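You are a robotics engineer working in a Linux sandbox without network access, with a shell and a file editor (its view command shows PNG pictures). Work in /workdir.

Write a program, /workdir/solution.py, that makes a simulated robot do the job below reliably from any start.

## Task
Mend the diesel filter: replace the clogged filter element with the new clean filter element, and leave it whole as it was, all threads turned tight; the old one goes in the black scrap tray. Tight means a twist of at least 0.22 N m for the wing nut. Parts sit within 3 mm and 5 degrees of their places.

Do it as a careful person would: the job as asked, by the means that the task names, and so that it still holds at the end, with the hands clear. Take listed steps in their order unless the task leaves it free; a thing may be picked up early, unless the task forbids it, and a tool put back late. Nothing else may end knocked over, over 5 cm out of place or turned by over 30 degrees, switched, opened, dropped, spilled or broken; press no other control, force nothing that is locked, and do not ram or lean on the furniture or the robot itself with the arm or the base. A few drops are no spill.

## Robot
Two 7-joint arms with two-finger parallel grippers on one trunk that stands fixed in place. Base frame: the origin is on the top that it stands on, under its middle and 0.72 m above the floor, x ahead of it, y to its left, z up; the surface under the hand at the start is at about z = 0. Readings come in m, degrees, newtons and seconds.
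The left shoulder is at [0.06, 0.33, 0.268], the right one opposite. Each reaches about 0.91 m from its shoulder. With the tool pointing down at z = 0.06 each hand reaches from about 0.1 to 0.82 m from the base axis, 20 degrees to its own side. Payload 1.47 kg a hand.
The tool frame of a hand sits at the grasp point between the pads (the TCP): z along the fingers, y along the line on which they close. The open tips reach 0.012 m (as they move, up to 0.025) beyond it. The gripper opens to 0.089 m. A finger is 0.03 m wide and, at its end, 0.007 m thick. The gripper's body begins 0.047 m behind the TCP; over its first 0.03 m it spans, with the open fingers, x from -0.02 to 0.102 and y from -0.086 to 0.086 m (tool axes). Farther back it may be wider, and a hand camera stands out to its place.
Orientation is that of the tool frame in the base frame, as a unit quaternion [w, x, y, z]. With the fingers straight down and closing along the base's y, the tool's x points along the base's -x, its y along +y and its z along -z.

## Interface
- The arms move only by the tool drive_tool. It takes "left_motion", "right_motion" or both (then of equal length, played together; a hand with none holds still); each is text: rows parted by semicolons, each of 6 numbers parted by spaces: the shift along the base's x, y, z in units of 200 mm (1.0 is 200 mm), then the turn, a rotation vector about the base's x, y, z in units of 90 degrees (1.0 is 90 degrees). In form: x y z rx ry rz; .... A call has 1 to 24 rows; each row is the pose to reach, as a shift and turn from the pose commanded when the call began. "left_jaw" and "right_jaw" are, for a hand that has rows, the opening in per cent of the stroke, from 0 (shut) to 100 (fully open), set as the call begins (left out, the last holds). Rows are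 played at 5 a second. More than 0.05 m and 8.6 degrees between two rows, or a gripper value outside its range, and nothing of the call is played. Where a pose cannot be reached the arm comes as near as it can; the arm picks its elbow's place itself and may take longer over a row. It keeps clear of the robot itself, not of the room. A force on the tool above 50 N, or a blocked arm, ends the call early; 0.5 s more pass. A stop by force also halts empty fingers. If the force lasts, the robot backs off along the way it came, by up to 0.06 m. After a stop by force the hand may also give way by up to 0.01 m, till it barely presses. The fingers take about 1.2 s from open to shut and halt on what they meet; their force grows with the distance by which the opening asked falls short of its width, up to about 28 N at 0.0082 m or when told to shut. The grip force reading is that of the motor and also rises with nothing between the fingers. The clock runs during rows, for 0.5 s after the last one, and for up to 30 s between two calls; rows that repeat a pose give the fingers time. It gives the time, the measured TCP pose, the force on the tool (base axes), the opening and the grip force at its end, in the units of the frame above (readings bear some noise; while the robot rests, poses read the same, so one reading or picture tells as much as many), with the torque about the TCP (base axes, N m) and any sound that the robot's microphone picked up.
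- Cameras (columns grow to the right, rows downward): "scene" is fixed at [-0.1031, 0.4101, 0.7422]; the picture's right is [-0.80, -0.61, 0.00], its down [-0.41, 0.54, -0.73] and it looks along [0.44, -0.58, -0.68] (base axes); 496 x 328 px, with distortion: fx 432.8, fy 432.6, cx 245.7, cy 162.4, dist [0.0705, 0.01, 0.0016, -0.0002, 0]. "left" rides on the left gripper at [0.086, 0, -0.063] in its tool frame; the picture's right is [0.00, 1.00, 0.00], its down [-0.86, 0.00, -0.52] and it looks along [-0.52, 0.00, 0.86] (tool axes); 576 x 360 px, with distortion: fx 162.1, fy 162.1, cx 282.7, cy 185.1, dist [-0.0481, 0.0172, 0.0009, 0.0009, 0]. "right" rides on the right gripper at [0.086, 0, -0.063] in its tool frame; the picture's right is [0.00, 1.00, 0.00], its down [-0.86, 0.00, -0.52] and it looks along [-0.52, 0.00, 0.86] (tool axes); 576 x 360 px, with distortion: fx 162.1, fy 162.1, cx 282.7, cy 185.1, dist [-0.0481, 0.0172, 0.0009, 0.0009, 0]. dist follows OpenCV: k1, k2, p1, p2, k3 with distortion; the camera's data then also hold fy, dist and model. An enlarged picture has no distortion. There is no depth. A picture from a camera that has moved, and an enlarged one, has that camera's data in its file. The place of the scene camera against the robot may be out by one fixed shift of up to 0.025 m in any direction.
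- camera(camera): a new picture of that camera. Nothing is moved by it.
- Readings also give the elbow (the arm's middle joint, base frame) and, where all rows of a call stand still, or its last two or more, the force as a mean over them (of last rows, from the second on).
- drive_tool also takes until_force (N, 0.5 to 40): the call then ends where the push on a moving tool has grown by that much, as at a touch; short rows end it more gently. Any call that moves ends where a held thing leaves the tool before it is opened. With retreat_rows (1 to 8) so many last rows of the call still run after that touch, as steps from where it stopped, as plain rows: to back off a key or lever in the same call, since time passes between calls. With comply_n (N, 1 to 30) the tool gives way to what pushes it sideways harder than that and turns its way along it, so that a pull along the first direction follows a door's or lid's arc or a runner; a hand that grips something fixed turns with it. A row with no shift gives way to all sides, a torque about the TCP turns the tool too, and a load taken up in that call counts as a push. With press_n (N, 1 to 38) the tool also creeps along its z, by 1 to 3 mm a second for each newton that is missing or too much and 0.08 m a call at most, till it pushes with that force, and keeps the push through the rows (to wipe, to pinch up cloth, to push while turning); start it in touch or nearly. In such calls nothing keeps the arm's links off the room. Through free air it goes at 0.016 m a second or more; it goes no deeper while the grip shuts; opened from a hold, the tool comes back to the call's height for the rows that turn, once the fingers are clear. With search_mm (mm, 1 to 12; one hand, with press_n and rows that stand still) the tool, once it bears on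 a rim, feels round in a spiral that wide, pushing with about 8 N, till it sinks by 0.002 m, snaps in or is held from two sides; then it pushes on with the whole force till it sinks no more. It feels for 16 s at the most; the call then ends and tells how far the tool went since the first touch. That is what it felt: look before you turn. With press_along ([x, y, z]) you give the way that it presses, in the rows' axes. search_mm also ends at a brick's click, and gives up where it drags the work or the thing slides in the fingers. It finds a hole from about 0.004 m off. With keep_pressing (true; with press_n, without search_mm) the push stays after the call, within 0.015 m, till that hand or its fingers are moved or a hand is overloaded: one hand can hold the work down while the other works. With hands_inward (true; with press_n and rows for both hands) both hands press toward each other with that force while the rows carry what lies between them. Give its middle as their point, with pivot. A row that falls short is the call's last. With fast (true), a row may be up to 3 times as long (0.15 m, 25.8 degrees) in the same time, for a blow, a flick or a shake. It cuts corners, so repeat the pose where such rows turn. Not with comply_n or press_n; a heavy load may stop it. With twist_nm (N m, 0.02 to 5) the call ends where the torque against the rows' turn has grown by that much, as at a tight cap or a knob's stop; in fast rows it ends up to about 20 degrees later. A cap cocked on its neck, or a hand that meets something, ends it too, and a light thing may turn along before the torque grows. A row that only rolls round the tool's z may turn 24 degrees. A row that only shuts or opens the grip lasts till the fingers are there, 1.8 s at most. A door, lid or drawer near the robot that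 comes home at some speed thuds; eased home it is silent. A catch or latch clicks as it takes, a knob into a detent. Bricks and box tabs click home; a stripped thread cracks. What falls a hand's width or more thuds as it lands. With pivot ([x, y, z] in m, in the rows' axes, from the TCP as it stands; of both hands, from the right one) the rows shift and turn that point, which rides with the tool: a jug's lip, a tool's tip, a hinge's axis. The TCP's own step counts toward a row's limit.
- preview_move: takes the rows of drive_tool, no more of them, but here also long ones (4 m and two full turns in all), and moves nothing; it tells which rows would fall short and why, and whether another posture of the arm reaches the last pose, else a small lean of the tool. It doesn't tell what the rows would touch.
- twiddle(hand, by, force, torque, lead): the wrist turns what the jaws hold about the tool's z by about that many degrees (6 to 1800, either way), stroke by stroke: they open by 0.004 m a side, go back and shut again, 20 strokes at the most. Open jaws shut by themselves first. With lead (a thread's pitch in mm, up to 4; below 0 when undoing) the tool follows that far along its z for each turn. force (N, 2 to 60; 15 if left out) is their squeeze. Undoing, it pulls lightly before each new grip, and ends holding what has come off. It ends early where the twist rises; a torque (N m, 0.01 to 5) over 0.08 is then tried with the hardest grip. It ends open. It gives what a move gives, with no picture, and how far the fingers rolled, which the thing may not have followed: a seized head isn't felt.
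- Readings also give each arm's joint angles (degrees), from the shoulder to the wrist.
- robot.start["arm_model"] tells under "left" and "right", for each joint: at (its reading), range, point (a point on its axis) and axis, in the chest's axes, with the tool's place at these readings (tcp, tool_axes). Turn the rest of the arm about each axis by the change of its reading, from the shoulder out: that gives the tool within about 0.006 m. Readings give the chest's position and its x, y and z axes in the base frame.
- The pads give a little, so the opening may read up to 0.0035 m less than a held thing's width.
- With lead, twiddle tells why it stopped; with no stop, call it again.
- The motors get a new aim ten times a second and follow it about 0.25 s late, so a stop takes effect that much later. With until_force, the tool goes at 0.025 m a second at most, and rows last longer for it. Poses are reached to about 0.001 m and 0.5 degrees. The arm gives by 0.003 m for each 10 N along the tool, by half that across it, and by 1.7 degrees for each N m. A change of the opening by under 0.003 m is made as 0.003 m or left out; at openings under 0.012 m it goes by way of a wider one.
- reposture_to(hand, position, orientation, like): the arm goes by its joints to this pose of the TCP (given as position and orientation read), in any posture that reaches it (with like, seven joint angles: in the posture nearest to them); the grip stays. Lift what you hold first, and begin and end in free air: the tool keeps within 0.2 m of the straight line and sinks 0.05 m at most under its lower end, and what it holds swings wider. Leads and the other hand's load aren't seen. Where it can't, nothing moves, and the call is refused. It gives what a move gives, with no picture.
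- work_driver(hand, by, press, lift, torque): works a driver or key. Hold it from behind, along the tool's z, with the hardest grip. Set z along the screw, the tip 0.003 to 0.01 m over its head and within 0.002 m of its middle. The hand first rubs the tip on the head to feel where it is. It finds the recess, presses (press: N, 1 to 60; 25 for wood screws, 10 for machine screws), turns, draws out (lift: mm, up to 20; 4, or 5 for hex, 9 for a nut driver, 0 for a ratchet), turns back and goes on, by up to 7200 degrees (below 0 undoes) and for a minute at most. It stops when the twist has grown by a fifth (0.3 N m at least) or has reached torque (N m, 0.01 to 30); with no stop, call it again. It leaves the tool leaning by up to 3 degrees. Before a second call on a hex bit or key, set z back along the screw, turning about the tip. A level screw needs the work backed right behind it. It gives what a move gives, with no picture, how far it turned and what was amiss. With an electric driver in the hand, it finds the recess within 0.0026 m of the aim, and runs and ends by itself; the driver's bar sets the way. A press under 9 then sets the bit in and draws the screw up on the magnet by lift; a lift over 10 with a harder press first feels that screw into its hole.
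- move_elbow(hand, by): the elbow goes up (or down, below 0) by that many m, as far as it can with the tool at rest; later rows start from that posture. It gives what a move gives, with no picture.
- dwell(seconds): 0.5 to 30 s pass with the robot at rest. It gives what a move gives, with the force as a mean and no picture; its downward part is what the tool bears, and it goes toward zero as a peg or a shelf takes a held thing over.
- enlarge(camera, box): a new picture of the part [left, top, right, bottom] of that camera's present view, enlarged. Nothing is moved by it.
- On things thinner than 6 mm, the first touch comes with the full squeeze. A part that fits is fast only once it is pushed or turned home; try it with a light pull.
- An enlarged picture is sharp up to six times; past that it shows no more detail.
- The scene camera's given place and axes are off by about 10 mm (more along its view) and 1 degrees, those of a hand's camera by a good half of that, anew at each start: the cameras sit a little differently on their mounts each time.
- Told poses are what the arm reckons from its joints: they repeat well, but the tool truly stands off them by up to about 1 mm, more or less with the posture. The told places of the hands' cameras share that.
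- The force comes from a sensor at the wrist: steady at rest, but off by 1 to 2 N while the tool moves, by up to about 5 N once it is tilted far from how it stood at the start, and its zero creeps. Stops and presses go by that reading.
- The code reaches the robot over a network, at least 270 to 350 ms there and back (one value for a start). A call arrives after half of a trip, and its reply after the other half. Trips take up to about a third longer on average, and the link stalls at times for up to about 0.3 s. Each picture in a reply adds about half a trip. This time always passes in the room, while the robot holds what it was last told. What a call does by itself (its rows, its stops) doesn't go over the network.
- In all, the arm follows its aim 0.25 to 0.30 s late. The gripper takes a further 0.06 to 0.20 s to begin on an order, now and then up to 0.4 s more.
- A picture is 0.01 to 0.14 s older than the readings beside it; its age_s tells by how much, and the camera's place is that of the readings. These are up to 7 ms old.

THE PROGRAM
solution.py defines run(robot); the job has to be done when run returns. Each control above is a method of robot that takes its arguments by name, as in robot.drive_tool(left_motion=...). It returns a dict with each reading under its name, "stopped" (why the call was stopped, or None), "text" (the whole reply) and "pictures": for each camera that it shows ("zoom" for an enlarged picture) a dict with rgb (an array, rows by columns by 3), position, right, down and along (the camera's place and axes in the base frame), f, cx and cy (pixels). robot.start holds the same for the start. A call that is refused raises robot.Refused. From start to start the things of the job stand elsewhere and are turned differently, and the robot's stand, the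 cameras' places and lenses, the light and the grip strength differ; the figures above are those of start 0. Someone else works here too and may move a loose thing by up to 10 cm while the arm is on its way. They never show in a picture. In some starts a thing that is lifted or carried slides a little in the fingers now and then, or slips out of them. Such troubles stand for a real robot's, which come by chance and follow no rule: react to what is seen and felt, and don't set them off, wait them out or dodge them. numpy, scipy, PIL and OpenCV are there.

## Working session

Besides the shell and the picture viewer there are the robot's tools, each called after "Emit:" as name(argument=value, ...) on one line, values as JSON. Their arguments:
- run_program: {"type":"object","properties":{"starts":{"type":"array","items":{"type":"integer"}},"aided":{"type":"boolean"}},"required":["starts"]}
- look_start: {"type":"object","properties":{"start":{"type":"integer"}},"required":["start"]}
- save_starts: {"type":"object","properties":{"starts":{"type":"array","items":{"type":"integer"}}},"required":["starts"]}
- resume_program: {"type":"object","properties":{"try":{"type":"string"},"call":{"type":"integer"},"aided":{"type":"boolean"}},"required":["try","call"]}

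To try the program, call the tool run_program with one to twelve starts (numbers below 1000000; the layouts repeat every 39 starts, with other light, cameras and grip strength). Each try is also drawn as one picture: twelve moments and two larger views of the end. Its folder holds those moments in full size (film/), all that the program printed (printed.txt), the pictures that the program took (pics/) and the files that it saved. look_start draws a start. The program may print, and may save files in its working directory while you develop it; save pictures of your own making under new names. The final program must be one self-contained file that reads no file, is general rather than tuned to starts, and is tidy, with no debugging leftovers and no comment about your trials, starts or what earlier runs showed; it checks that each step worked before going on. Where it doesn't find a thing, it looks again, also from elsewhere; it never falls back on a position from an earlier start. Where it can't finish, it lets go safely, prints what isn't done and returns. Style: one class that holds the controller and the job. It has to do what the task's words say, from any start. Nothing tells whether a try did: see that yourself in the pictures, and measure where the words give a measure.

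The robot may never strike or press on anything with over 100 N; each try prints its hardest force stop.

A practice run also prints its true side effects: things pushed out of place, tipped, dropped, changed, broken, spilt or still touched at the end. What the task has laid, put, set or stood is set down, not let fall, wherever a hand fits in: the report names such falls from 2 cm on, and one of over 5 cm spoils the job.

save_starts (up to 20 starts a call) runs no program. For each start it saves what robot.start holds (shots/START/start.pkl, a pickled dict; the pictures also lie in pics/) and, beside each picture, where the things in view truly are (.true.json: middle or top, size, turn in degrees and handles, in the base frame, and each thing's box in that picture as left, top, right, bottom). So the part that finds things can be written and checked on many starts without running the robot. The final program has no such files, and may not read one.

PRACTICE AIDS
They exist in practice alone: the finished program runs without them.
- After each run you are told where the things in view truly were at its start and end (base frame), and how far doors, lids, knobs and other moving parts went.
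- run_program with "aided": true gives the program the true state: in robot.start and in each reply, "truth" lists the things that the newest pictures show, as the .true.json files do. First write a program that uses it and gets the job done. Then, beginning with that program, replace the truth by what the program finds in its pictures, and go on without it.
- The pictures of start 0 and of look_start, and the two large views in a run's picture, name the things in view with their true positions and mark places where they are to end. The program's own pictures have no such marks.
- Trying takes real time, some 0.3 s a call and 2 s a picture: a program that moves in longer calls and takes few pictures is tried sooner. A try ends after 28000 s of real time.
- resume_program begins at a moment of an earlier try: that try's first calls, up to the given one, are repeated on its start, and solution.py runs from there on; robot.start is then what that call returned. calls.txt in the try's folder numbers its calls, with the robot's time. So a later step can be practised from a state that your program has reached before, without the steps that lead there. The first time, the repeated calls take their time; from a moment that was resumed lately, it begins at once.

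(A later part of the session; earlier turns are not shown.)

```bash
cd /workdir && cat src/b_vision.py
```

```text
# ---------------------------------------------------------------- pictures

def make_view(picture, tcp, tool, gap, mount):
    view = SimpleNamespace(picture=picture, tcp=tcp, tool=tool, gap=gap, cache={})
    view.size = np.array(picture["rgb"].shape[1::-1])
    view.image = cv2.GaussianBlur(np.sqrt(picture["rgb"].astype(np.float32) / 255), (0, 0), 0.8)
    view.told = Rotation.from_matrix([picture[key] for key in ("right", "down", "along")]).as_matrix()
    return aim(view, mount)


def aim(view, mount):
    """Correct the camera's told pose by its error on the mount: a shift and a rotation vector in its own axes."""
    view.eye = np.array(view.picture["position"]) + mount[:3] @ view.told
    view.axes = Rotation.from_rotvec(mount[3:]).as_matrix() @ view.told
    return view


def project(view, points):
    seen = (points - view.eye) @ view.axes.T
    x, y = np.moveaxis(seen[..., :2] / np.maximum(seen[..., 2:], 1e-3), -1, 0)
    picture = view.picture
    if picture.get("dist") is not None:
        k1, k2, p1, p2, k3 = picture["dist"]
        r2 = np.minimum(x * x + y * y, 6.0)
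        gain = 1 + r2 * (k1 + r2 * (k2 + r2 * k3))
        x, y = x * gain + 2 * p1 * x * y + p2 * (r2 + 2 * x * x), y * gain + p1 * (r2 + 2 * y * y) + 2 * p2 * x * y
    return np.stack([picture["cx"] + picture["f"] * x, picture["cy"] + picture.get("fy", picture["f"]) * y], -1)


def on_level(view, pixel, height):
    """Where the ray through a pixel meets the level plane at that height."""
    picture = view.picture
    lens = np.array([[picture["f"], 0, picture["cx"]], [0, picture.get("fy", picture["f"]), picture["cy"]], [0, 0, 1]])
    dist = None if picture.get("dist") is None else np.array(picture["dist"], float)
    ray = np.r_[cv2.undistortPoints(np.array([[pixel]], float), lens, dist)[0, 0], 1] @ view.axes
    return view.eye + ray * (height - view.eye[2]) / min(ray[2], -1e-3)


def sample(image, pixels):
    pixels = np.clip(pixels, -10, 5000).astype(np.float32)
    return cv2.remap(image, pixels[..., 0], pixels[..., 1], cv2.INTER_LINEAR)


def square(size):
    return np.ones((size, size), np.uint8)


def colours(view):
    """Masks of the colours in a view, judged against the green of the bench."""
    if "colours" not in view.cache:
        logs = np.log(cv2.GaussianBlur(view.picture["rgb"].astype(np.float32), (0, 0), 0.9) + 4)
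        tones = np.dstack([logs[..., 0] - logs[..., 1], logs[..., 2] - logs[..., 1], logs[..., 1]])
        green = (tones[..., 0] + tones[..., 1] < -0.25) & (abs(tones[..., 0] - tones[..., 1]) < 0.4)
        bench_tone = np.median(tones[green], 0) if green.sum() > 500 else (-0.22, -0.22, 4.6)
        red, blue, light = np.moveaxis(tones - bench_tone, -1, 0)
        bench = (red + blue < 0.26) & (abs(red - blue) < 0.3)
        grey = ~bench & (red - blue > -0.45) & (red - blue < 0.6)
        masks = dict(bench=bench, grey=grey, dark=grey & (light < -0.15), pale=grey & (light > 0), blue=blue - red > 0.55,
                     red=(red > 0.85) & (red + blue > 0.3), yellow=(red - blue > 0.65) & (red + blue <= 0.3))
        view.cache["colours"] = {name: mask.astype(np.uint8) for name, mask in masks.items()}
    return view.cache["colours"]


def colour_share(view, thing, pose):
    """The share of a thing's outline that is filled with its own colours."""
    inside = np.zeros(view.size[::-1], np.uint8)
    hull = cv2.convexHull(np.clip(project(view, points_of(thing, pose)), -2000, 2000).astype(np.int32))
    cv2.fillConvexPoly(inside, hull, 1)
    return sum((colours(view)[colour] & inside).sum() for colour in thing.colours) / max(cv2.contourArea(hull), 1)


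def patches(view, thing):
    """Where the middle of a thing may be: at patches of its colours, of about its size, with bench round them."""
    masks, found = colours(view), []
    full = max(2 * thing.radius, thing.height) * 2 * thing.radius
    for colour in thing.colours:
        mask = cv2.morphologyEx(masks[colour], cv2.MORPH_CLOSE, square(3))
        count, labels, stats, centres = cv2.connectedComponentsWithStats(mask)
        for label in np.flatnonzero(stats[1:count, cv2.CC_STAT_AREA] >= 10) + 1:
            point = on_level(view, centres[label], 0.005 if colour == "blue" else 0.55 * thing.height)
            area = stats[label, cv2.CC_STAT_AREA] * ((point - view.eye) @ view.axes[2] / view.picture["f"]) ** 2
            if 0.04 * full < area < 2.5 * full and -0.1 < point[0] < 0.85 and -0.85 < point[1] < 0.55:
                patch = (labels == label).astype(np.uint8)
                ring = cv2.dilate(patch, square(15)) > cv2.dilate(patch, square(7))
                merit = masks["bench"][ring].mean() * min(area / (0.25 * full), 1)
                if merit > 0.03:
                    found.append((merit, point))
    return sorted(found, key=lambda patch: -patch[0])


def bare_bench(view, points):
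    return sample(cv2.morphologyEx(colours(view)["bench"], cv2.MORPH_OPEN, square(7)), project(view, points)) > 0


def find_walls(bare):
    """The two walls of the corner, as the square pair of lines that the bench runs along: rows of nx, ny, offset."""
    _, labels, stats, _ = cv2.connectedComponentsWithStats(cv2.morphologyEx(bare.astype(np.uint8), cv2.MORPH_OPEN, square(3)))
    cells = MAP[(labels > 0) & (stats[labels, cv2.CC_STAT_AREA] > 400)][:, :2]
    if len(cells) == 0:
        raise RuntimeError("the bench is not to be seen")

    def corner(angle):
        normals = direction(np.array([angle, angle - 90]))[:, :2]
        depth = cells @ normals.T
        return np.sum(depth > depth.max(0) - 0.025), np.c_[normals, np.sort(depth, 0)[-20] + 0.005]

    return max((corner(angle) for angle in range(-20, 66)), key=lambda found: found[0])[1]


# ---------------------------------------------------------------- fitting shapes to pictures

def outline(view, body, place, axes):
    """The edges of a body that the view sees: points and directions, in the body's frame."""
    eye = (view.eye - place) @ axes
    points, tangents, n1, n2 = body.edges.transpose(1, 0, 2)
    front1, front2 = (np.sum((eye - points) * normal, 1) > 0 for normal in (n1, n2))
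    keep = (front1 != front2) | (front1 & (np.sum(n1 * n2, 1) < 0.8))
    points, tangents = [points[keep]], [tangents[keep]]

    r, z, nr, nz = body.walls.T
    cosine = (nr * r - nz * (eye[2] - z)) / (nr * np.hypot(*eye[:2]) + 1e-12)
    keep = abs(cosine) < 1
    for side in (-1, 1):
        out = direction(heading(eye) + side * np.degrees(np.arccos(cosine[keep])))
        points.append(out * r[keep, None] + UP * z[keep, None])
        tangents.append(UP * nr[keep, None] - out * nz[keep, None])
    points, tangents = np.concatenate(points), np.concatenate(tangents)

    rays = points[:, None] + unit(eye - points)[:, None] * np.geomspace(0.001, 0.14, 40)[:, None]
    rows = np.clip(rays[..., 2] / SECTION_CELL + 0.5, 0, body.section.shape[0] - 1).astype(int)
    columns = np.minimum(np.hypot(rays[..., 0], rays[..., 1]) / SECTION_CELL + 0.5, body.section.shape[1] - 1).astype(int)
    hidden = (body.section[rows, columns] > 0) & (rays[..., 2] > 0)
    for planes in body.planes:
        hidden |= (rays @ planes[:, :3].T + planes[:, 3]).max(-1) < -0.0002
    x, y, z = np.moveaxis((rays @ axes.T + place - view.tcp) @ view.tool, -1, 0)
    hidden |= (abs(x) < 0.017) & (z < FINGER_TIPS) & (z > -0.06) & (abs(abs(y) - view.gap / 2 - 0.006) < 0.0068)
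    pixels = project(view, points @ axes.T + place)
    keep = ~hidden.any(1) & ((pixels > 4) & (pixels < view.size - 5)).all(1)
    return points[keep], tangents[keep]


def seen_edges(view, body, place, axes):
    """The visible edge points of a body, with their pixels and the normals to them in the picture."""
    points, tangents = outline(view, body, place, axes)
    world = points @ axes.T + place
    pixels = project(view, world)
    along = unit(project(view, world + 1e-4 * tangents @ axes.T) - pixels)
    return points, pixels, along[:, ::-1] * (-1, 1)


def edge_field(view, blur):
    """For each pixel, the direction of the colour edge there, as a double-angle vector of length up to 1."""
    if blur not in view.cache:
        gx, gy = (cv2.Sobel(view.image, -1, *order, scale=1 / 8) for order in ((1, 0), (0, 1)))
        xx, yy, xy = (gx * gx).sum(2), (gy * gy).sum(2), (gx * gy).sum(2)
        view.cache[blur] = cv2.GaussianBlur(np.dstack([xx - yy, 2 * xy]) / (xx + yy + 0.02 ** 2)[..., None], (0, 0), blur)
    return view.cache[blur]


def agreement(view, body, place, axes, shifts=((0, 0, 0),), blur=0.7):
    """How well the picture's edges bear the body out (up to 1), for each shift of its place."""
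    points, _, normals = seen_edges(view, body, place, axes)
    if len(points) < 40:
        return np.zeros(len(shifts))
    thin = slice(None, None, 1 + len(points) // 250)
    nx, ny = normals[thin].T
    field = sample(edge_field(view, blur), project(view, points[thin] @ axes.T + place + np.array(shifts)[:, None]))
    return np.mean(field[..., 0] * (nx * nx - ny * ny) + field[..., 1] * 2 * nx * ny, 1)


def match_edges(view, body, place, axes, reach):
    """For each edge point of the body, the picture's edge within so many pixels, with a weight."""
    points, pixels, normals = seen_edges(view, body, place, axes)
    if len(points) == 0:
        return points, pixels, normals, np.zeros(0)
    steps = np.arange(-reach - 1, reach + 1.01, 0.5)
    lines = pixels[:, None] + steps[:, None] * normals[:, None]
    shades = sum(sample(view.image, lines + k * normals[:, None, ::-1] * (-1, 1)) for k in (-1, 0, 1)) / 3
    slope = np.linalg.norm(shades[:, 2:] - shades[:, :-2], axis=2)
    before, here, after = slope[:, :-2], slope[:, 1:-1], slope[:, 2:]
    merit = np.minimum(here, 0.06) * (here >= before) * (here > after) * np.exp(-(steps[2:-2] / reach) ** 2)
    best = np.arange(len(points)), merit.argmax(1)
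    bend = np.maximum(2 * here[best] - before[best] - after[best], 1e-6)
    offset = steps[2:-2][best[1]] + np.clip(0.25 * (after[best] - before[best]) / bend, -0.25, 0.25)
    weight = np.clip((here[best] - 0.008) / 0.03, 0, 1) * (merit[best] > 0)
    return points, pixels + offset[:, None] * normals, normals, weight


def misfit(view, matches, place, axes):
    points, pixels, normals, weight = matches
    return np.sum((project(view, points @ axes.T + place) - pixels) * normals, 1) * weight


def refine(view, body, place, axes, slack, reaches=(4, 3, 2)):
    """Fit a pose to the edges. Slack is how far it may give: along x, y, z in m, and about them in degrees."""
    slack = np.array(slack, float)
    free = np.flatnonzero(slack)

    def moved(x):
        change = np.zeros(6)
        change[free] = x * slack[free]
        return place + change[:3], Rotation.from_rotvec(change[3:], degrees=True).as_matrix() @ axes

    x = np.zeros(len(free))
    for reach in reaches:
        matches = match_edges(view, body, *moved(x), reach)
        x = least_squares(lambda x: np.r_[misfit(view, matches, *moved(x)), x], x, loss="cauchy", f_scale=reach / 3, max_nfev=12).x
    place, axes = moved(x)
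    return SimpleNamespace(place=place, axes=axes, score=agreement(view, body, place, axes)[0])


def locate(view, body, poses, reach, slack, lifts=(0,)):
    """Search round each pose, sideways within reach and at the given lifts, then refine the best finds."""
    pixel = np.linalg.norm(poses[0][0] - view.eye) / view.picture["f"]
    step = max(2 * pixel, reach / 16)
    line = np.arange(-round(reach / step), round(reach / step) + 1) * step
    shifts = np.array([(x, y, z) for x in line for y in line for z in lifts])
    blur = round(max(1.5, 0.6 * step / pixel))
    finds = []
    for place, axes in poses:
        scores = agreement(view, body, place, axes, shifts, blur)
        finds.append((scores.max(), place + shifts[scores.argmax()], axes))
    finds.sort(key=lambda find: -find[0])
    fits = [refine(view, body, place, axes, slack, (2 * blur + 2, 4, 3, 2)) for _, place, axes in finds[:3]]
    return max(fits, key=lambda fit: fit.score)


def calibrate(views, body, place, axes):
    """The camera's error on its mount, and the pose of a standing body, from several views of that body."""
    fits = [locate(view, body, [(place, axes)], 0.02, (0.02, 0.02, 0.01, 1, 1, 6), (-0.008, 0, 0.008)) for view in views]
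    poses = [(fit.place, fit.axes) for fit in fits]
    scale = np.array([0.005] * 3 + [0.01] * 3 + [0.02, 0.02, 10])

    def unpack(x):
        for view in views:
            aim(view, x[:6] * scale[:6])
        return place + np.r_[x[6:8] * scale[6:8], 0], turn(UP, x[8] * scale[8]) @ axes

    def residuals(x, matches):
        pose = unpack(x)
        return np.concatenate([misfit(view, match, *pose) for view, match in zip(views, matches)] + [x])

    x = np.zeros(9)
    for reach in (3, 4, 3, 2):
        matches = [match_edges(view, body, *pose, reach) for view, pose in zip(views, poses)]
        x = least_squares(residuals, x, args=(matches,), loss="cauchy", f_scale=reach / 3, max_nfev=25).x
        poses = [unpack(x)] * len(views)
    score = min(agreement(view, body, *poses[0])[0] for view in views)
    return x[:6] * scale[:6], SimpleNamespace(place=poses[0][0], axes=poses[0][1], score=score)
```

```bash
cd /workdir && sed -n 1,360p src/c_job.py
```

```text
# ---------------------------------------------------------------- the robot at its job

class Mechanic:
    """Works with one arm at a time, the other folded away. A step that fails raises RuntimeError and is tried again."""

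    def __init__(self, robot):
        self.robot = robot
        self.readings = dict(robot.start)
        self.hand = "right"
        self.lenses = {}                # a whole view of each hand's camera, to aim enlargements with
        self.mounts = {}                # each camera's error on its mount, once it is measured
        self.walls = np.zeros((0, 3))
        self.bare = np.zeros(MAP.shape[:2], bool)
        self.tall = []                  # posts that stand for whatever else is on the bench
        self.snags = {hand: [] for hand in SIDES}       # stances beyond which an arm has not got
        self.found = {}                 # the poses of the things that are not in the hand
        self.stack = ["old", "cup", "lid", "nut"]
        self.load = None                # what the hand holds: its name, and its pose in the tool's frame

    # ------------------------------------------------------------ readings

    def call(self, control, **arguments):
        try:
            reply = getattr(self.robot, control)(**arguments)
        except self.robot.Refused as refusal:
            raise RuntimeError(f"{control} was refused: {refusal}") from refusal
        self.readings.update(reply)
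        return reply

    def reading(self, name):
        return np.array(self.readings[f"{self.hand}_{name}"])

    @property
    def tcp(self):
        return self.reading("position")

    @property
    def tool(self):
        return Rotation.from_quat(np.roll(self.reading("orientation"), -1)).as_matrix()

    @property
    def gap(self):
        return float(self.reading("finger_gap"))

    @property
    def stance(self):
        """The present stance; its yaw runs on beyond half a turn as the wrist's joint does."""
        tool = self.tool
        yaw = yaw_at(self.hand, self.tcp, SIDES[self.hand] * self.reading("joint angles")[6])
        yaw += wrap(heading(tool[:, 1]) - 90 - yaw)
        return np.r_[self.tcp, yaw, np.degrees(np.arctan2(tool[2, 0], -tool[2, 2]))]

    @property
    def held(self):
        """The pose of the load in the base frame."""
        return make_pose(self.tcp + self.tool @ self.load.place, self.tool @ self.load.axes)

    def twist(self):
        """The torque with which the nut holds back against tightening, as a mean of several readings."""
        return np.mean([self.call("dwell", seconds=0.5)[f"{self.hand}_torque"][2] for _ in range(5)])

    # ------------------------------------------------------------ moving

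    def drive(self, rows, gap=None, **options):
        """Play rows of shifts and turns; True if the touch or twist that was asked for has ended them."""
        options[f"{self.hand}_motion"] = "; ".join(" ".join(f"{x:.5f}" for x in row / ROW_UNITS) for row in rows)
        if gap is not None:
            options[f"{self.hand}_jaw"] = 100 * min(float(gap) / STROKE, 1)
        reply = self.call("drive_tool", **options)
        stopped = reply["stopped"] or ""
        if self.load and ("left the tool" in stopped or self.gap < 0.002):
            label, self.load = THINGS[self.load.name].label, None
            raise RuntimeError(f"the {label} has slipped from the fingers")
        if any("out of reach" in key for key in reply) or (stopped and "asked" not in stopped):
            self.snags[self.hand].append(self.stance)
            raise RuntimeError(stopped or "the arm could not follow its way")
        return bool(stopped)

    def set_jaws(self, gap):
        self.drive(np.zeros((2, 6)), gap)

    def follow(self, stances, step=0.035, gap=None, **options):
        """Move through one or more stances; True if a touch has ended the move."""
        stances = spaced(np.vstack([self.stance, stances]), step)
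        for part in np.array_split(stances, 1 + (len(stances) - 1) // 22):
            turns = Rotation.from_matrix(tool_axes(part) @ self.tool.T).as_rotvec(degrees=True)
            rows = np.c_[part[:, :3] - self.tcp, turns]
            if self.drive([*rows, rows[-1]], gap, **options):
                return True
        return False

    def feel(self, stance, force=3):
        """Move slowly toward a stance; True if something is touched on the way."""
        return self.follow(stance, 0.003, until_force=force)

    def settle(self, stance, tolerance=0.0005):
        for _ in range(4):
            if np.linalg.norm(self.tcp - stance[:3]) > tolerance:
                self.follow(stance)

    def spin(self, angle, step, rise=0, gap=None, **options):
        """Turn the tool about the upright by rows of that step; True if a twist has ended the turn."""
        count = int(abs(angle) / step) + 1
        rows = np.linspace(np.zeros(6), (0, 0, rise, 0, 0, angle), count + 1)[1:]
        return self.drive(rows, gap, **options)

    def cruising_height(self):
        hang = np.linalg.norm(points_of(THINGS[self.load.name], self.load), axis=1).max() if self.load else 0
        return CRUISE + max(hang, FINGER_TIPS)

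    def rise(self, height=0):
        top = self.stance
        top[2] = max(top[2], height, self.cruising_height())
        self.follow(within_reach(self.hand, np.linspace(self.stance, top, 8)), 0.02)

    def travel(self, goal, gap=None):
        """Go to a stance over the tops of things, by the route that has most room."""
        start = self.stance
        goal = np.r_[goal[:3], yaw_at(self.hand, goal[:3], roll_at(self.hand, goal)), goal[4]]
        height = max(start[2], goal[2], self.cruising_height())
        routes = [route(self.hand, start, goal, height + lift, swing) for lift in (0, 0.06, 0.12) for swing in (1, 0, 2)]

        def crowding(legs):
            room = self.clearance(self.hand, np.vstack(legs)[4:-4], max(self.gap, gap or 0), reach=False)
            return np.sum(np.maximum(ROOMY - 0.01 - room, 0) ** 2).round(5)

        legs = [leg for leg in min(routes, key=crowding) if np.any(np.ptp(leg, axis=0) > (0.002, 0.002, 0.002, 1, 1))]
        for leg in legs:
            self.follow(leg[1:], gap=gap if leg is legs[-1] else None)
        if gap is not None and abs(self.gap - min(gap, STROKE)) > 0.004:
            self.set_jaws(gap)

    def swing_through(self, stops):
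        for stop in stops:
            stance = polar_stance(self.hand, *stop)
            orientation = np.roll(Rotation.from_matrix(tool_axes(stance)).as_quat(), 1)
            self.call("reposture_to", hand=self.hand, position=stance[:3].tolist(), orientation=orientation.tolist(),
                      like=upright_joints(self.hand, stance).tolist())
            if np.linalg.norm(self.tcp - stance[:3]) > 0.02:
                raise RuntimeError(f"the {self.hand} arm has not reached its posture")

    def use(self, hand):
        """Fold the working arm away and bring out the other, unless it is the one that is wanted."""
        if hand != self.hand:
            self.travel(polar_stance(self.hand, *FOLDING[0]))
            self.swing_through(FOLDING[1:])
            self.hand = hand
            self.swing_through(FOLDING[-2::-1])

    # ------------------------------------------------------------ room to move

    def clearance(self, hand, stances, gap, ignore=(), reach=True):
        """For each stance, the least gap from the arm and its load to anything that it must not touch."""
        load = []
        if self.load:
            thing = THINGS[self.load.name]
            load = [(*middle_of(thing, self.load), max(thing.radius, thing.height / 2) + 0.005)]
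        arm, grip = arm_balls(hand, stances), hand_balls(stances, gap, load)
        balls = np.concatenate([arm[:, 5:], grip], 1)
        other = "left" if hand == "right" else "right"
        rest = polar_stance(other, *FOLDING[-1])[None]
        posts = self.tall + [post for name, pose in self.found.items() if name not in [*ignore, *self.stack]
                             for post in posts_of(THINGS[name], pose)]
        gaps = [gaps_to_posts(balls, np.reshape(posts, (-1, 4))),
                gaps_to_balls(balls, POLE) - 0.01,
                gaps_to_balls(balls, np.vstack([arm_balls(other, rest)[0], hand_balls(rest, STROKE)[0]])) - 0.04,
                gaps_to_balls(np.concatenate([arm[:, -2:], grip], 1), arm[:, :5]) + 0.01,
                (self.walls[:, 2] - balls[..., :2] @ self.walls[:, :2].T - balls[..., 3:]).min((1, 2)),
                (balls[:, :15, 2] - balls[:, :15, 3]).min(1) + 0.01]
        for snag in self.snags[hand]:
            gaps.append(np.linalg.norm(np.c_[stances[:, :2] - snag[:2], 0.001 * wrap(stances[:, 3] - snag[3])], axis=1) - 0.03)
        if reach:
            span = np.linalg.norm(arm_plane(hand, stances)[2], axis=1)
            gaps += [span - SHORTEST_REACH, LONGEST_REACH - span]
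        return np.min(gaps, 0)

    def easiest(self, hand, stances, gap, ignore=(), costs=None):
        """The stance with most room, there and on the way down to it, and its merit. Costs decide between equals."""
        rolls = abs(roll_at(hand, stances))
        room = np.min([self.clearance(hand, shifted(stances, lift * UP), gap, ignore, lift < 0.1) for lift in (0, 0.04, 0.15)], 0)
        merits = np.minimum(room, ROOMY) - (rolls > LARGEST_ROLL) - (rolls * 5e-5 if costs is None else costs)
        best = stances[merits.argmax()]
        return np.r_[best[:3], yaw_at(hand, best[:3], roll_at(hand, best)), best[4]], merits.max()

    def stroke_middle(self, hand):
        """The roll round which the hand has most room to wind the nut, and that room."""
        place = self.found["filter"].place + (THINGS["nut"].seat + THINGS["nut"].grip) * UP
        rolls = np.arange(-LARGEST_ROLL, LARGEST_ROLL + 1, 15)
        room = self.clearance(hand, stances_at(place, yaw_at(hand, place, rolls)), NUT_GAP, ["filter"])
        rooms = {middle: min(room[abs(rolls - middle) <= 120].min(), ROOMY) for middle in (0, 15, -15, 30, -30)}
        return max(rooms.items(), key=lambda item: item[1])

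    def stud_stances(self, name):
        place = self.found["filter"].place + (THINGS[name].seat + THINGS[name].grip) * UP
        return stances_at(place, range(0, 360, 10))

    def tray_stances(self, tcp_height):
        tray = self.found["tray"]
        offsets = np.array([(x, y, 0) for x in (0, -0.02, 0.02) for y in (0, -0.02, 0.02)])
        return stances_at(tray.place + offsets @ tray.axes.T + tcp_height * UP, range(0, 360, 15))

    def choose_hand(self, name, to_stud):
        """Take the hand that has most room for moving a part; the working one as long as it has enough."""
        thing = THINGS[name]
        gap = thing.width + 0.02

        def merit(hand):
            merits = []
            if name in self.stack or to_stud:
                merits.append(self.easiest(hand, self.stud_stances(name), gap, ["filter"])[1])
                merits.append(self.stroke_middle(hand)[1] if name == "nut" else ROOMY)
            if name not in self.stack:
                merits.append(self.easiest(hand, grasps(thing, self.found[name])[0], gap, [name])[1])
            if name == "old":
                merits.append(self.easiest(hand, self.tray_stances(thing.grip), gap, ["tray"])[1])
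            return min(merits) + 0.015 * (hand == self.hand)

        self.use(max(SIDES, key=merit))
        if self.hand not in self.mounts:
            self.calibrate_camera()

    def free_spots(self):
        """Points on the bare bench with room round them, the best first."""
        normals = self.walls[:, :2].T
        near_side = np.min([shoulder[:2] @ normals for shoulder in SHOULDERS.values()], 0)
        reach = np.linalg.norm((MAP - SHOULDERS[self.hand])[..., :2], axis=-1)
        usable = (MAP[..., :2] @ normals > near_side + 0.07).all(-1) & (MAP[..., 0] > 0.13) & (abs(reach - 0.4) < 0.17)
        points = MAP[usable]
        room = 0.01 * cv2.distanceTransform(self.bare.astype(np.uint8), cv2.DIST_L2, 5)[usable] + 0.02
        for name, pose in self.found.items():
            x, y, radius, _ = posts_of(THINGS[name], pose)[0]
            room = np.minimum(room, np.hypot(points[:, 0] - x, points[:, 1] - y) - radius)
        merits = np.minimum(room, 0.1) - 0.1 * np.linalg.norm(points - self.found["filter"].place, axis=1)
        spots = []
        for index in np.argsort(-merits):
            if room[index] > 0.06 and all(np.linalg.norm(points[index] - spot) > 0.035 for spot in spots):
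                spots.append(points[index])
                if len(spots) == 12:
                    break
        if not spots:
            raise RuntimeError("there is no free spot on the bench")
        return np.array(spots)

    # ------------------------------------------------------------ looking

    def look(self, point=None, size=0):
        """A view from the working hand: the whole of it, or enlarged to a field of that size round a point."""
        if point is None:
            picture = self.call("camera", camera=self.hand)["pictures"][self.hand]
        else:
            lens = self.lenses[self.hand]
            point = lens.tcp + lens.tool @ ((point - self.tcp) @ self.tool)
            share = np.clip(size * lens.picture["f"] / max((point - lens.eye) @ lens.axes[2], 0.02) / lens.size[1], 0.17, 1)
            corner = np.clip(project(lens, point) - share * lens.size / 2, 0, (1 - share) * lens.size)
            box = np.r_[corner, corner + share * lens.size].round().astype(int).tolist()
            picture = self.call("enlarge", camera=self.hand, box=box)["pictures"]["zoom"]
        return make_view(picture, self.tcp, self.tool, self.gap, self.mounts.get(self.hand, np.zeros(6)))

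    def fit(self, view, name, poses, reach):
        """The pose in which the view shows a thing at rest, near one of the given poses; None if it does not."""
        thing = THINGS[name]
        body = filter_body(self.stack) if name == "filter" else thing.body
        standing = name in ("filter", "tray")
        fit = locate(view, body, poses, reach, (0.02, 0.02, 0 if standing else 0.005, 0, 0, 6))
        lowest = points_of(thing, fit)[:, 2].min()
        if not standing and abs(lowest) < 0.002:
            fit = refine(view, body, fit.place - lowest * UP, fit.axes, (0.005, 0.005, 0, 0, 0, 3))
        return fit if self.convincing(view, name, fit) else None

    def convincing(self, view, name, fit):
        return fit.score > 0.35 and (name == "filter" or colour_share(view, THINGS[name], fit) > 0.3)

    def recognise(self, view, name):
        """Look closely at whatever may be the thing in a whole view, and note the best fit."""
        thing = THINGS[name]
        fits = []
        for _, point in patches(view, thing)[:4]:
            close = self.look(point, 2 * max(thing.radius, thing.height / 2) + 0.08)
            fits += [self.fit(close, name, resting_poses(thing, point, [tilt]), 0.05 if thing.radius > 0.025 else 0.025)
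                     for tilt in thing.tilts]
            if any(fit and fit.score > 0.55 for fit in fits):
                break
        if any(fits):
            self.found[name] = max(filter(None, fits), key=lambda fit: fit.score)

    def search(self, *names, least_views=0):
        """Look over the bench from one place after another until the things are found."""
        for count, place in enumerate(LOOKOUTS):
            missing = [name for name in names if name not in self.found]
            if not missing and count >= least_views:
                return
            stance = within_reach(self.hand, stances_at(place, [180]))
            if self.clearance(self.hand, stance, self.gap, reach=False)[0] > 0.02:
                self.travel(stance[0])
                view = self.look()
                self.bare |= bare_bench(view, MAP)
                for name in missing:
                    self.recognise(view, name)
        for name in names:
            if name not in self.found:
                raise RuntimeError(f"the {THINGS[name].label} is not to be seen")

    def survey(self):
        """Find the things of the job, and take whatever else hides the bench for an obstacle."""
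        self.search("filter", "new", "tray", least_views=3)
        hidden = ~self.bare & (MAP[..., :2] @ self.walls[:, :2].T < self.walls[:, 2] - 0.03).all(-1) & (MAP[..., 0] > 0.2)
        for name, pose in self.found.items():
            hidden &= np.linalg.norm(MAP - pose.place, axis=-1) > THINGS[name].radius + 0.03
        hidden = cv2.morphologyEx(hidden.astype(np.uint8), cv2.MORPH_OPEN, square(7))
        inner = cv2.erode(hidden, square(3))[::2, ::2] > 0
        self.tall = [(x, y, 0.02, TALL) for x, y, _ in MAP[::2, ::2][inner] if np.hypot(x, y) < 0.7]

    def see_again(self, name):
        """Measure a thing that is in view afresh, and return the view. Fails where it is no longer there."""
        thing, pose = THINGS[name], self.found.pop(name)
        if name == "filter":
            view = self.look(pose.place + 0.11 * UP, 0.11)
        else:
            view = self.look(middle_of(thing, pose), 2 * max(thing.radius, thing.height / 2) + 0.035)
        poses = [(pose.place, turn(UP, angle) @ pose.axes) for angle in ((0, -8, 8) if thing.blocks else (0,))]
        fit = self.fit(view, name, poses, 0.02)
        if not fit:
            raise RuntimeError(f"the {thing.label} is not where it was")
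        self.found[name] = fit
        return view

    def see_on_stud(self, name):
        """Measure the filter afresh, and the pose in which a part sits on its stud; None if it is not there."""
        view = self.see_again("filter")
        thing, stud = THINGS[name], self.found["filter"]
        poses = [(stud.place + thing.seat * UP, turn(UP, yaw) @ stud.axes) for yaw in range(0, 180 if thing.blocks else 1, 10)]
        fit = locate(view, thing.body, poses, 0, (0, 0, 0.005, 0, 0, 6), np.arange(0, 0.012, 0.001))
        return fit if self.convincing(view, name, fit) else None

    def calibrate_camera(self):
        """Measure how the working hand's camera sits on its mount, from several views of the filter."""
        stud, views = self.found["filter"], []
        middle = self.stroke_middle(self.hand)[0]
        for back, aside, height, roll in CALIBRATION:
            stance = stances_at(stud.place + height * UP, [yaw_at(self.hand, stud.place, middle + roll)])[0]
            stance = within_reach(self.hand, shifted(stance, -tool_axes(stance) @ (back, aside, 0))[None])
            if self.clearance(self.hand, stance, NUT_GAP, ["filter"], reach=False)[0] > 0.005:
                self.travel(stance[0], NUT_GAP)
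                views.append(self.look(stud.place + 0.1 * UP, 0.15))
        if len(views) < 3:
            raise RuntimeError("there is no room to look at the filter")
        del self.found["filter"]
        mount, fit = calibrate(views, filter_body(self.stack), stud.place, stud.axes)
        if fit.score < 0.35:
            raise RuntimeError("the views of the filter do not agree")
        self.mounts[self.hand], self.found["filter"] = mount, fit

    def see_load(self, may_have_slid=True):
        """Measure how the upright load sits in the fingers."""
        thing, pose = THINGS[self.load.name], self.held
        view = self.look(middle_of(thing, pose), max(2 * thing.radius, thing.height) + 0.015)
        if may_have_slid:
            fit = locate(view, thing.body, [(pose.place, pose.axes)], 0, (0, 0, 0.005, 0, 0, 0), np.arange(-0.014, 0.005, 0.001))
            if abs(fit.place[2] - pose.place[2]) > 0.0012:
                pose = fit
```

```bash
cd /workdir && sed -n 361,720p src/c_job.py
```

```text
        fit = locate(view, thing.body, [(pose.place, pose.axes)], 0.003, (0.003, 0.003, 0, 0, 0, 10))
        if self.convincing(view, self.load.name, fit):
            self.load.place, self.load.axes = (fit.place - self.tcp) @ self.tool, self.tool.T @ fit.axes

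    # ------------------------------------------------------------ handling parts

    def carrying(self, points, yaws, tilt=0):
        """The stances that bring the load's axis over each point, with its lowest part at the point's height."""
        stances = stances_at(points, yaws, tilt)
        axes = tool_axes(stances)
        lowest = (points_of(THINGS[self.load.name], self.load) @ axes[0, 2]).min()
        stances[:, :3] -= np.c_[(axes @ self.load.place)[:, :2], np.full(len(stances), lowest)]
        return stances

    def hover(self, stance):
        """Bring the laden hand over a stance, a little back from it so that the camera sees what lies below."""
        back = -STAND_OFF * tool_axes(stance)[:, 0] * (1, 1, 0)
        options = np.array([shifted(stance, share * back + (self.cruising_height() - stance[2]) * UP) for share in (1, 0)])
        self.travel(options[int(self.clearance(self.hand, options, self.gap, ["filter"], reach=False)[0] < 0.01)])

    def shut_on(self, width):
        self.set_jaws(0)
        if abs(self.gap - width) > 0.005:
            raise RuntimeError("the fingers have missed their hold")

    def take_over(self, name, pose):
        """Note that the fingers hold a part that lay in that pose."""
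        self.load = SimpleNamespace(name=name, place=(pose.place - self.tcp) @ self.tool, axes=self.tool.T @ pose.axes)
        self.found.pop(name, None)
        if name in self.stack:
            self.stack.remove(name)
        if is_upright(pose):
            self.see_load(may_have_slid=False)

    def let_go(self):
        """Open the fingers and return the pose in which the load is left."""
        pose, self.load = self.held, None
        self.set_jaws(self.gap + 0.02)
        return pose

    def grip_at(self, stance, width):
        self.follow(drawn_back(stance, 0.035))
        if self.feel(stance):
            raise RuntimeError("the open fingers have met something")
        self.settle(stance)
        self.shut_on(width)

    def over_stud(self, name):
        """Bring the open hand over the stud, ready for a part, and return the part's pose there or None."""
        gap = NUT_GAP if name == "nut" else THINGS[name].width + 0.02
        stance, _ = self.easiest(self.hand, self.stud_stances(name), gap, ["filter"])
        stance[2] = self.cruising_height()
        self.travel(stance, gap)
        return self.see_on_stud(name)

    def lift_from_stud(self, name):
        thing, pose = THINGS[name], self.over_stud(name)
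        if not pose:
            raise RuntimeError(f"the {thing.label} is not on the stud")
        if pose.place[2] < thing.seat + 0.002:
            pose.place[2] = thing.seat
        self.grip_at(np.r_[pose.place + thing.grip * UP, self.stance[3], 0], thing.width)
        self.take_over(name, pose)
        if self.feel(shifted(self.stance, 0.015 * UP), 15):
            self.let_go()
            self.stack.append(name)
            raise RuntimeError(f"the {thing.label} does not come off")
        self.rise()

    def pick_up(self, name):
        """Take a part from the bench."""
        thing = THINGS[name]
        for again in (False, True):
            stances, width = grasps(thing, self.found[name])
            costs = abs(wrap(stances[:, 3] - self.stance[3])) * 1e-3 if again else None
            stance, merit = self.easiest(self.hand, stances, width + 0.025, [name], costs)
            if merit < -0.03:
                raise RuntimeError(f"there is no room to take the {thing.label}")
            if not again:
                self.travel(drawn_back(stance, 0.045), width + 0.025)
                self.see_again(name)
        self.grip_at(stance, width)
        self.take_over(name, self.found[name])
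        self.follow(shifted(self.stance, 0.02 * UP), 0.01)

    def set_down(self, stance):
        """Lower the load until it touches down near that stance, let go, draw back and see that it stands there."""
        name = self.load.name
        stance[3] = self.stance[3] + wrap(stance[3] - self.stance[3])
        self.travel(shifted(stance, 0.05 * UP))
        self.follow(shifted(stance, 0.02 * UP), 0.015)
        if not self.feel(shifted(stance, -0.008 * UP), 2.5) or self.tcp[2] > stance[2] + 0.016:
            self.rise()
            raise RuntimeError(f"the {THINGS[name].label} does not touch down where it should")
        slid = (self.tcp[2] - stance[2]) * UP
        pose = self.let_go()
        self.found[name] = make_pose(pose.place - slid, pose.axes)
        if is_upright(pose):
            self.found[name] = make_pose(pose.place - slid, turn(UP, heading(pose.axes[:, 0])))
        self.follow(drawn_back(self.stance, 0.045), 0.02)
        self.see_again(name)

    def set_aside(self):
        """Stand the load on a free spot of the bench, as near upright as the wrist can tilt it."""
        axis = self.load.axes[:, 2]
        tilt = min(np.degrees(np.arctan2(axis[0], -axis[2])) % 360, LARGEST_TILT) if -axis[2] < 0.96 else 0
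        spots, yaws = self.free_spots(), np.arange(0, 360, 20)
        stances = self.carrying(spots, yaws, tilt)
        costs = abs(roll_at(self.hand, stances)) * (5e-4 if tilt else 5e-5) + np.repeat(np.arange(len(spots)), len(yaws)) * 5e-4
        stance, _ = self.easiest(self.hand, stances, self.gap + 0.025, costs=costs)
        self.set_down(stance)

    def set_in_tray(self):
        for again in (False, True):
            tray = self.found["tray"]
            stances = self.tray_stances(0.004)
            stances = self.carrying(stances[::24, :3], stances[:24, 3])
            costs = 0.2 * np.linalg.norm(stances[:, :2] - tray.place[:2], axis=1) + abs(roll_at(self.hand, stances)) * 5e-5
            stance, _ = self.easiest(self.hand, stances, self.gap + 0.02, ["tray"], costs)
            if not again:
                self.hover(stance)
                self.see_again("tray")
        self.set_down(stance)

    def lies_in_tray(self, name):
        tray = self.found["tray"]
        return np.all(abs((middle_of(THINGS[name], self.found[name]) - tray.place) @ tray.axes) < (0.06, 0.06, 0.05))

    def slip_on_stud(self):
        """Lower the load over the stud until it rests on its seat, or the nut on the start of the thread."""
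        name = self.load.name
        thing, stud = THINGS[name], self.found["filter"]
        seat = THREAD_START if name == "nut" else thing.seat
        if name == "nut":
            yaw = yaw_at(self.hand, stud.place, self.stroke_middle(self.hand)[0] - 90)
        else:
            stances = self.stud_stances(name)
            as_before = self.stance[3] + heading(stud.axes[:, 0]) - heading(self.held.axes[:, 0])
            stances[:, 3] += as_before
            yaw = self.easiest(self.hand, stances, self.gap + 0.02, ["filter"], abs(wrap(stances[:, 3] - as_before)) * 5e-5)[0][3]
        self.hover(self.carrying(stud.place, [yaw])[0])
        yaw = self.stance[3] + wrap(yaw - self.stance[3])
        self.see_again("filter")
        self.see_load()
        stud, height = self.found["filter"].place, STUD_TOP + 0.004
        self.follow(self.carrying(stud + CRUISE * UP, [yaw]))
        for offset in FUMBLING:
            self.settle(self.carrying(stud + offset + height * UP, [yaw])[0], 0.0003)
            self.feel(self.carrying(stud + offset + (STUD_TOP - 0.006) * UP, [yaw])[0], 7) or \
                self.feel(self.carrying(stud + offset + (seat - 0.004) * UP, [yaw])[0], 4)
            self.see_load()
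            if self.held.place[2] < seat + 0.002:
                self.stack.append(name)
                self.follow(self.stance)
                return self.let_go()
            height = self.held.place[2] + 0.003
            self.follow(shifted(self.stance, 0.003 * UP))
        self.rise()
        self.set_aside()
        raise RuntimeError(f"the {thing.label} does not go onto the stud")

    # ------------------------------------------------------------ the wing nut

    def grip_nut(self, roll):
        """Bring the fingers round to the wings, as near to that roll as they allow, and shut them on the hub."""
        nut = THINGS["nut"]
        if self.tcp[2] > STUD_TOP + 0.035 or np.linalg.norm((self.tcp - self.found["filter"].place)[:2]) > 0.005:
            pose = self.over_stud("nut")
        else:
            self.set_jaws(NUT_GAP)
            self.spin(-180 * np.round((roll - roll_at(self.hand, self.stance)) / 180), 22)
            pose = self.see_on_stud("nut")
        if not pose:
            raise RuntimeError("the wing nut is not on the stud")
        yaw = yaw_at(self.hand, pose.place, roll)
        stance = np.r_[pose.place + nut.grip * UP, yaw + wrap(2 * (heading(pose.axes[:, 0]) - yaw)) / 2, 0]
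        self.follow(np.r_[stance[:2], self.tcp[2], stance[3:]])
        if self.tcp[2] > stance[2] + 0.005 and self.feel(stance):
            raise RuntimeError("the open fingers have met something")
        self.settle(stance)
        self.shut_on(nut.width)
        return pose

    def wind(self, angle, step, **options):
        """Turn the nut and follow its thread; above 0 undoes it."""
        return self.spin(angle, step, PITCH * angle / 360, **options)

    def unscrew_nut(self):
        middle = self.stroke_middle(self.hand)[0]
        for _ in range(30):
            pose = self.grip_nut(middle + 30)
            in_hand = (pose.place - self.tcp) @ self.tool, self.tool.T @ pose.axes
            self.wind(roll_at(self.hand, self.stance) - middle + 90, 20)
            start = self.stance
            if pose.place[2] > THREAD_START - 0.003 and not self.feel(shifted(start, 0.008 * UP), 4):
                self.take_over("nut", make_pose(self.tcp + self.tool @ in_hand[0], self.tool @ in_hand[1]))
                self.rise()
                return
        raise RuntimeError("the wing nut does not come off")

    def tighten_nut(self):
        self.search("filter")
        middle = self.stroke_middle(self.hand)[0]
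        for _ in range(30):
            self.grip_nut(middle - 30)
            if not self.wind(max(roll_at(self.hand, self.stance) - middle - 90, -180), 7.6, twist_nm=0.15):
                continue
            while roll_at(self.hand, self.stance) < middle + 120 and (twist := self.twist()) > 0.05:
                if twist > TIGHT:
                    self.set_jaws(NUT_GAP)
                    pose = self.over_stud("nut")
                    if not pose or pose.place[2] > THINGS["nut"].seat + 0.002:
                        raise RuntimeError("the wing nut is fast, but not down on the lid")
                    return
                self.wind(-3, 2)
        raise RuntimeError("the wing nut does not come tight")

    # ------------------------------------------------------------ the job

    def track_down(self, name):
        """Find whatever has been lost from sight; a dropped part may have fallen back onto the stud."""
        self.search("filter", *(["tray"] if name == "old" else []))
        if name not in self.found and name not in self.stack and not self.load:
            self.stack.append(name)
            try:
                on_stud = self.over_stud(name)
            except RuntimeError:
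                on_stud = None
            if not on_stud:
                self.stack.remove(name)
                self.search("filter", name)

    def take_off(self, name):
        """Bring a part from the stud to the bench, or the clogged element to the scrap tray."""
        self.track_down(name)
        if not self.load:
            if name in self.found and (name != "old" or self.lies_in_tray(name)):
                return
            self.choose_hand(name, to_stud=False)
            if name not in self.stack:
                self.pick_up(name)
            elif name == "nut":
                self.unscrew_nut()
            else:
                self.lift_from_stud(name)
        if name == "old":
            self.set_in_tray()
            if not self.lies_in_tray(name):
                raise RuntimeError("the clogged element is not in the tray")
        else:
            self.set_aside()

    def put_on(self, name):
        """Bring a part from the bench to its seat, standing it up first if it has fallen over."""
        thing = THINGS[name]
        self.track_down(name)
        for _ in range(4):
            if name in self.stack:
                pose = self.over_stud(name)
                if pose and pose.place[2] < (THREAD_START if name == "nut" else thing.seat) + 0.0025:
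                    return
                self.lift_from_stud(name)
            elif not self.load:
                self.choose_hand(name, to_stud=is_upright(self.found[name]))
                self.pick_up(name)
            if -self.load.axes[2, 2] > 0.96:
                self.slip_on_stud()
            else:
                self.set_aside()
        raise RuntimeError(f"the {thing.label} does not come to its seat")

    def get_ready(self):
        """Find the walls in the first pictures, fold the left arm away and bring the right one to its posture."""
        for self.hand in SIDES:
            self.lenses[self.hand] = make_view(self.robot.start["pictures"][self.hand], self.tcp, self.tool, self.gap, np.zeros(6))
            self.bare |= bare_bench(self.lenses[self.hand], MAP)
        self.walls = find_walls(self.bare)
        for self.hand, stops in (("left", FOLDING), ("right", FOLDING[:1])):
            self.rise(FOLDING[0][2])
            self.swing_through(stops)

    def back_off(self):
        """Get clear of the work, with the load if there is one."""
        if not self.load:
            self.set_jaws(min(self.gap + 0.02, STROKE) if self.gap > 0.002 else 0.04)
        self.rise()

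    def attempt(self, step, *arguments):
        for tries_left in reversed(range(TRIES)):
            try:
                if tries_left < TRIES - 1:
                    self.back_off()
                return step(*arguments)
            except RuntimeError as trouble:
                if not tries_left:
                    raise
                print(f"Trying again: {trouble}.")

    def leave(self):
        """Lay down whatever is still held and take the hand away."""
        try:
            self.back_off()
            if self.load:
                self.attempt(lambda: self.load and self.set_aside())
            self.rise(0.33)
        except RuntimeError as trouble:
            print(f"The hand could not be taken clear: {trouble}.")

    def mend_filter(self):
        steps = [("get ready", self.get_ready), ("survey the bench", self.survey)]
        steps += [(f"take off the {THINGS[name].label}", self.take_off, name) for name in ("nut", "lid", "cup", "old")]
        steps += [(f"put on the {THINGS[name].label}", self.put_on, name) for name in ("new", "cup", "lid", "nut")]
        steps += [("tighten the wing nut", self.tighten_nut)]
        try:
            while steps:
                self.attempt(*steps[0][1:])
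                steps.pop(0)
            print("The filter has its clean element and is tight; the clogged element is in the scrap tray.")
        except RuntimeError as trouble:
            print(f"Giving up: {trouble}. Not done: {', '.join(step[0] for step in steps)}.")
        self.leave()


def run(robot):
    Mechanic(robot).mend_filter()
```

```bash
cd /workdir && cat dev/build.py dev/wrap.py dev/ed.py dev/ov.py dev/sum.sh; cat dev/h_elbow.py | head -40; ls dev
```

```text
import sys
# usage: build.py final | dev [opt-python] [hooks-file]
parts=[open('/workdir/src/%s.py'%n).read().rstrip('\n')+'\n' for n in('a_head','b_vision','c_job')]
src='\n\n'.join(parts)
open('/workdir/dev/sol.py','w').write(src)
if sys.argv[1]=='dev':
    w=open('/workdir/dev/wrap.py').read()
    if len(sys.argv)>2: w=w.replace('#OPT#','OPT.update(%s)'%sys.argv[2])
    if len(sys.argv)>3: w=w.replace('#HOOKS#',open(sys.argv[3]).read())
    src+=w
compile(src,'solution.py','exec')
open('/workdir/solution.py','w').write(src)


# ======== dev wrapper
import builtins, pickle, traceback, time
np.set_printoptions(precision=1, suppress=True, linewidth=250)
_log=open('log.txt','w')
def print(*a): builtins.print(*a,file=_log,flush=True)
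NM={'filter':'filter bowl','tray':'black scrap tray','nut':'wing nut','lid':'filter lid','cup':'brass clamp cup','new':'clean filter element','old':'clogged filter element'}
OPT={}
#OPT#
def mm(v): return str(np.round(np.array(v,float)*1000,1).tolist()).replace(', ',' ')
class Dev(Mechanic):
    def __init__(s,robot):
        super().__init__(robot); s.truth={}; s.db=[]; s.depth=0; s.n=0; s.tag=''; s.take(robot.start); s.dropped=set()
    def take(s,r):
        for t in r.get('truth') or []: s.truth[t['name']]=t
    def say(s,*a): print('%4.0f #%d'%(s.readings['clock'],s.n),' '*s.depth+' '.join(str(x) for x in a))
    def call(s,control,**k):
        try: r=super().call(control,**k)
        except RuntimeError as e: s.say('REFUSED',control,e); raise
        s.n+=1; s.take(r)
        for key,v in r.items():
            if key in('text','pictures','truth','clock','stopped','arm_model','taken') or key.startswith(('chest','stopped')) or 'times;' in key or 'allow a turn' in key: continue
            if key.split('_',1)[-1] in('position','orientation','contact_force','torque','finger_gap','grip_force','joint angles','elbow','mean force'): continue
            s.say('KEY',key,v)
        if r.get('stopped') and 'asked' not in r['stopped']: s.say('STOP',r['stopped'][:150])
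        if control=='drive_tool' and abs(s.reading('joint angles')[2])>50 and s.readings['clock']>40: s.say('POSTURE',s.reading('joint angles'))
        return r
    def state(s): return 'p=%s yaw=%.0f roll=%.0f tilt=%.0f F=%s Tz=%.2f gap=%.1f j3=%.0f'%(mm(s.tcp),s.stance[3],roll_at(s.hand,s.stance),s.stance[4],s.reading('contact_force'),s.reading('torque')[2],s.gap*1000,s.reading('joint angles')[2])
    def err(s,name,pose):
        t=s.truth.get(NM[name])
        if not t or 'centre' not in t: return ''
        return 'err=%s tilt=%s'%(mm(middle_of(THINGS[name],pose)-t['centre']),t['tilt'])
    def look(s,point=None,size=0):
        v=super().look(point,size); v.idx=len(s.db)
        if OPT.get('db',1):
            d={k:x for k,x in v.picture.items() if k!='rgb'}; d.update(tag=s.tag,img=cv2.imencode('.jpg' if OPT.get('jpg') else '.png',v.picture['rgb'])[1],pose=(v.tcp,v.tool),gap=v.gap,truth=dict(s.truth),t=s.readings['clock'],mount=s.mounts.get(s.hand,np.zeros(6)),stack=list(s.stack),fits=[],hand=s.hand); s.db.append(d)
        return v
    def convincing(s,view,name,fit):
        ok=super().convincing(view,name,fit)
        if s.db: s.db[view.idx]['fits'].append((name,fit.place.copy(),fit.axes.copy(),fit.score,ok))
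        s.say('  fit[%d]'%view.idx,name,'ok' if ok else 'NO','s=%.2f c=%.2f'%(fit.score,colour_share(view,THINGS[name],fit)),mm(fit.place),'y%.0f t%.0f'%(heading(fit.axes[:,0]),np.degrees(np.arccos(np.clip(fit.axes[2,2],-1,1)))),s.err(name,fit))
        return ok
    def easiest(s,hand,*a,**k):
        r=super().easiest(hand,*a,**k)
        s.say('  easiest',hand,mm(r[0][:3]),'roll %.0f merit %.0f'%(roll_at(hand,r[0]),r[1]*1000)); return r
    def feel(s,stance,force=3):
        r=super().feel(stance,force); s.say('  feel',force,'to z %.1f'%(stance[2]*1000),'TOUCH' if r else 'free',s.state()); return r
    def twist(s):
        r=super().twist(); s.say('  twist %.2f'%r,s.state()); return r
    def wind(s,angle,step,**k):
        r=super().wind(angle,step,**k); s.say('  wind %.0f'%angle,r,s.state()); return r
    def shut_on(s,w):
        try: super().shut_on(w)
        finally: s.say('  shut',s.state())
    def see_load(s,**k):
        super().see_load(**k); s.say('  load',mm(s.load.place))
    def calibrate_camera(s):
        super().calibrate_camera(); s.say('  mount',mm(s.mounts[s.hand]),'score %.2f'%s.found['filter'].score,s.err('filter',s.found['filter']))
#HOOKS#
def _trace(name):
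    f=getattr(Dev,name)
    def g(s,*a,**k):
        s.say(name,*[x for x in a if isinstance(x,str)]); s.depth+=1; old,s.tag=s.tag,name
        try: return f(s,*a,**k)
        except RuntimeError as e:
            if not getattr(e,'told',0): s.say('FAIL',name,e,s.state()); e.told=1
            raise
        finally: s.depth-=1; s.tag=old
    setattr(Dev,name,g)
for _n in 'get_ready survey use recognise calibrate_camera take_off put_on tighten_nut unscrew_nut lift_from_stud pick_up set_down set_aside set_in_tray slip_on_stud back_off leave'.split(): _trace(_n)
def run(robot):
    t0=time.time(); d=Dev(robot)
    try: (getattr(d,OPT['main']) if 'main' in OPT else d.mend_filter)()
    except Exception: print(traceback.format_exc())
    print('END real %.0f cpu %.0f'%(time.time()-t0,time.process_time()))
    pickle.dump(d.db,open('db.pkl','wb')); pickle.dump({k:getattr(d,k) for k in('walls','bare','tall','found','mounts')},open('state.pkl','wb'))
def edit(path,*pairs):
    s=open(path).read()
    for a,b in pairs:
        assert s.count(a)==1,(s.count(a),a)
        s=s.replace(a,b)
    open(path,'w').write(s)
import sys,pickle,cv2,numpy as np
sys.path.insert(0,'/workdir/dev')
from sol import *
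from mont import mont
def load(d):
    db=pickle.load(open(d+'/db.pkl','rb'))
    for e in db: e['rgb']=cv2.imdecode(e['img'],1)
    return db
def view_of(e): return make_view(e,e['pose'][0],e['pose'][1],e['gap'],e['mount'])
def overlay(e,k=2,label=''):
    v=view_of(e); im=cv2.resize(e['rgb'][...,::-1],None,fx=k,fy=k,interpolation=cv2.INTER_CUBIC)
    for i,(name,place,axes,score,ok) in enumerate(e['fits']):
        body=filter_body(e['stack']) if name=='filter' else THINGS[name].body
        _,px,_=seen_edges(v,body,place,axes)
        for p in px: cv2.circle(im,tuple(np.rint((p+0.5)*k-0.5).astype(int).tolist()),1,[(0,255,255),(255,255,0),(255,0,255)][i%3] if ok else (0,0,255),-1)
    cv2.putText(im,label+' '+e['tag']+' t=%.0f '%e['t']+' '.join('%s %.2f'%(f[0],f[3]) for f in e['fits']),(5,20),0,0.7,(255,255,255),2)
    return im
if __name__=='__main__':
    ims=[]
    for a in sys.argv[1:]:
        d,idx=a.split(':'); db=load('/workdir/runs/'+d)
        ims+=[overlay(db[int(i)],label=i) for i in idx.split(',')]
    mont(ims,'/workdir/dev/m.png',2 if len(ims)<=4 else 3,900 if len(ims)<=4 else 640)
# summary of a batch: sum.sh 016
for d in /workdir/runs/$1_*; do echo "== $(basename $d)"; grep -E "FAIL|STOP|KEY|REFUSED|POSTURE| NO |Giving|Trying|Traceback|Error|END|The filter|could not|twist" $d/log.txt | grep -vE "recognise|${2:-zzzz}" | cut -c1-${3:-200}; done
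    def test(s):
        s.hand='right'
        def show(t):
            b,e,w=arm_plane(s.hand,s.stance[None]); m=SHOULDERS[s.hand]+direction(b[0])*e[0,0]+UP*e[0,1]
            s.say(t,s.state(),s.reading('joint angles'),'elbow',mm(s.reading('elbow')),'model',mm(m))
        show('start')
        for by in (0.3,0.3,0.05):
            try: r=s.call('move_elbow',hand=s.hand,by=by); s.say(r['text'][:300].replace('\n',' | '))
            except RuntimeError as e: s.say(e)
            show('by %s'%by)
        st=s.stance; st[:3]=(0.22,0.011,0.075); st[3]=-115
        s.follow(np.r_[st[:2],0.22,st[3:]]); show('over')
        s.follow(st); show('down')
        r=s.call('move_elbow',hand=s.hand,by=0.3); show('up')
        st[2]=0.22; s.follow(st); show('over')
        r=s.call('move_elbow',hand=s.hand,by=0.3); show('up')
        st[:2]=(0.25,-0.2); st[3]=yaw_at(s.hand,st[:3],0); s.follow(st); show('near')
        r=s.call('move_elbow',hand=s.hand,by=0.3); show('up')
        r=s.call('preview_move',right_motion='0 0 0.2 0 0 0; -0.5 2.4 0.2 0 0 0'); s.say(r['text'], list(r))
aided.py
build.py
bundle.out
bundle.py
db.py
e1.py
ed.py
h_elbow.py
h_jam.py
last.sh
layouts.py
lib.py
m.png
mont.py
o
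ortho.py
ov.py
s.png
scenes0.png
scenes12.png
scenes24.png
scenes36.png
shapes.py
sol.py
sum.sh
t1.py
t2.py
t3.py
t4.py
t5.py
t6.py
t7.py
t8.py
v.py
wrap.py
```

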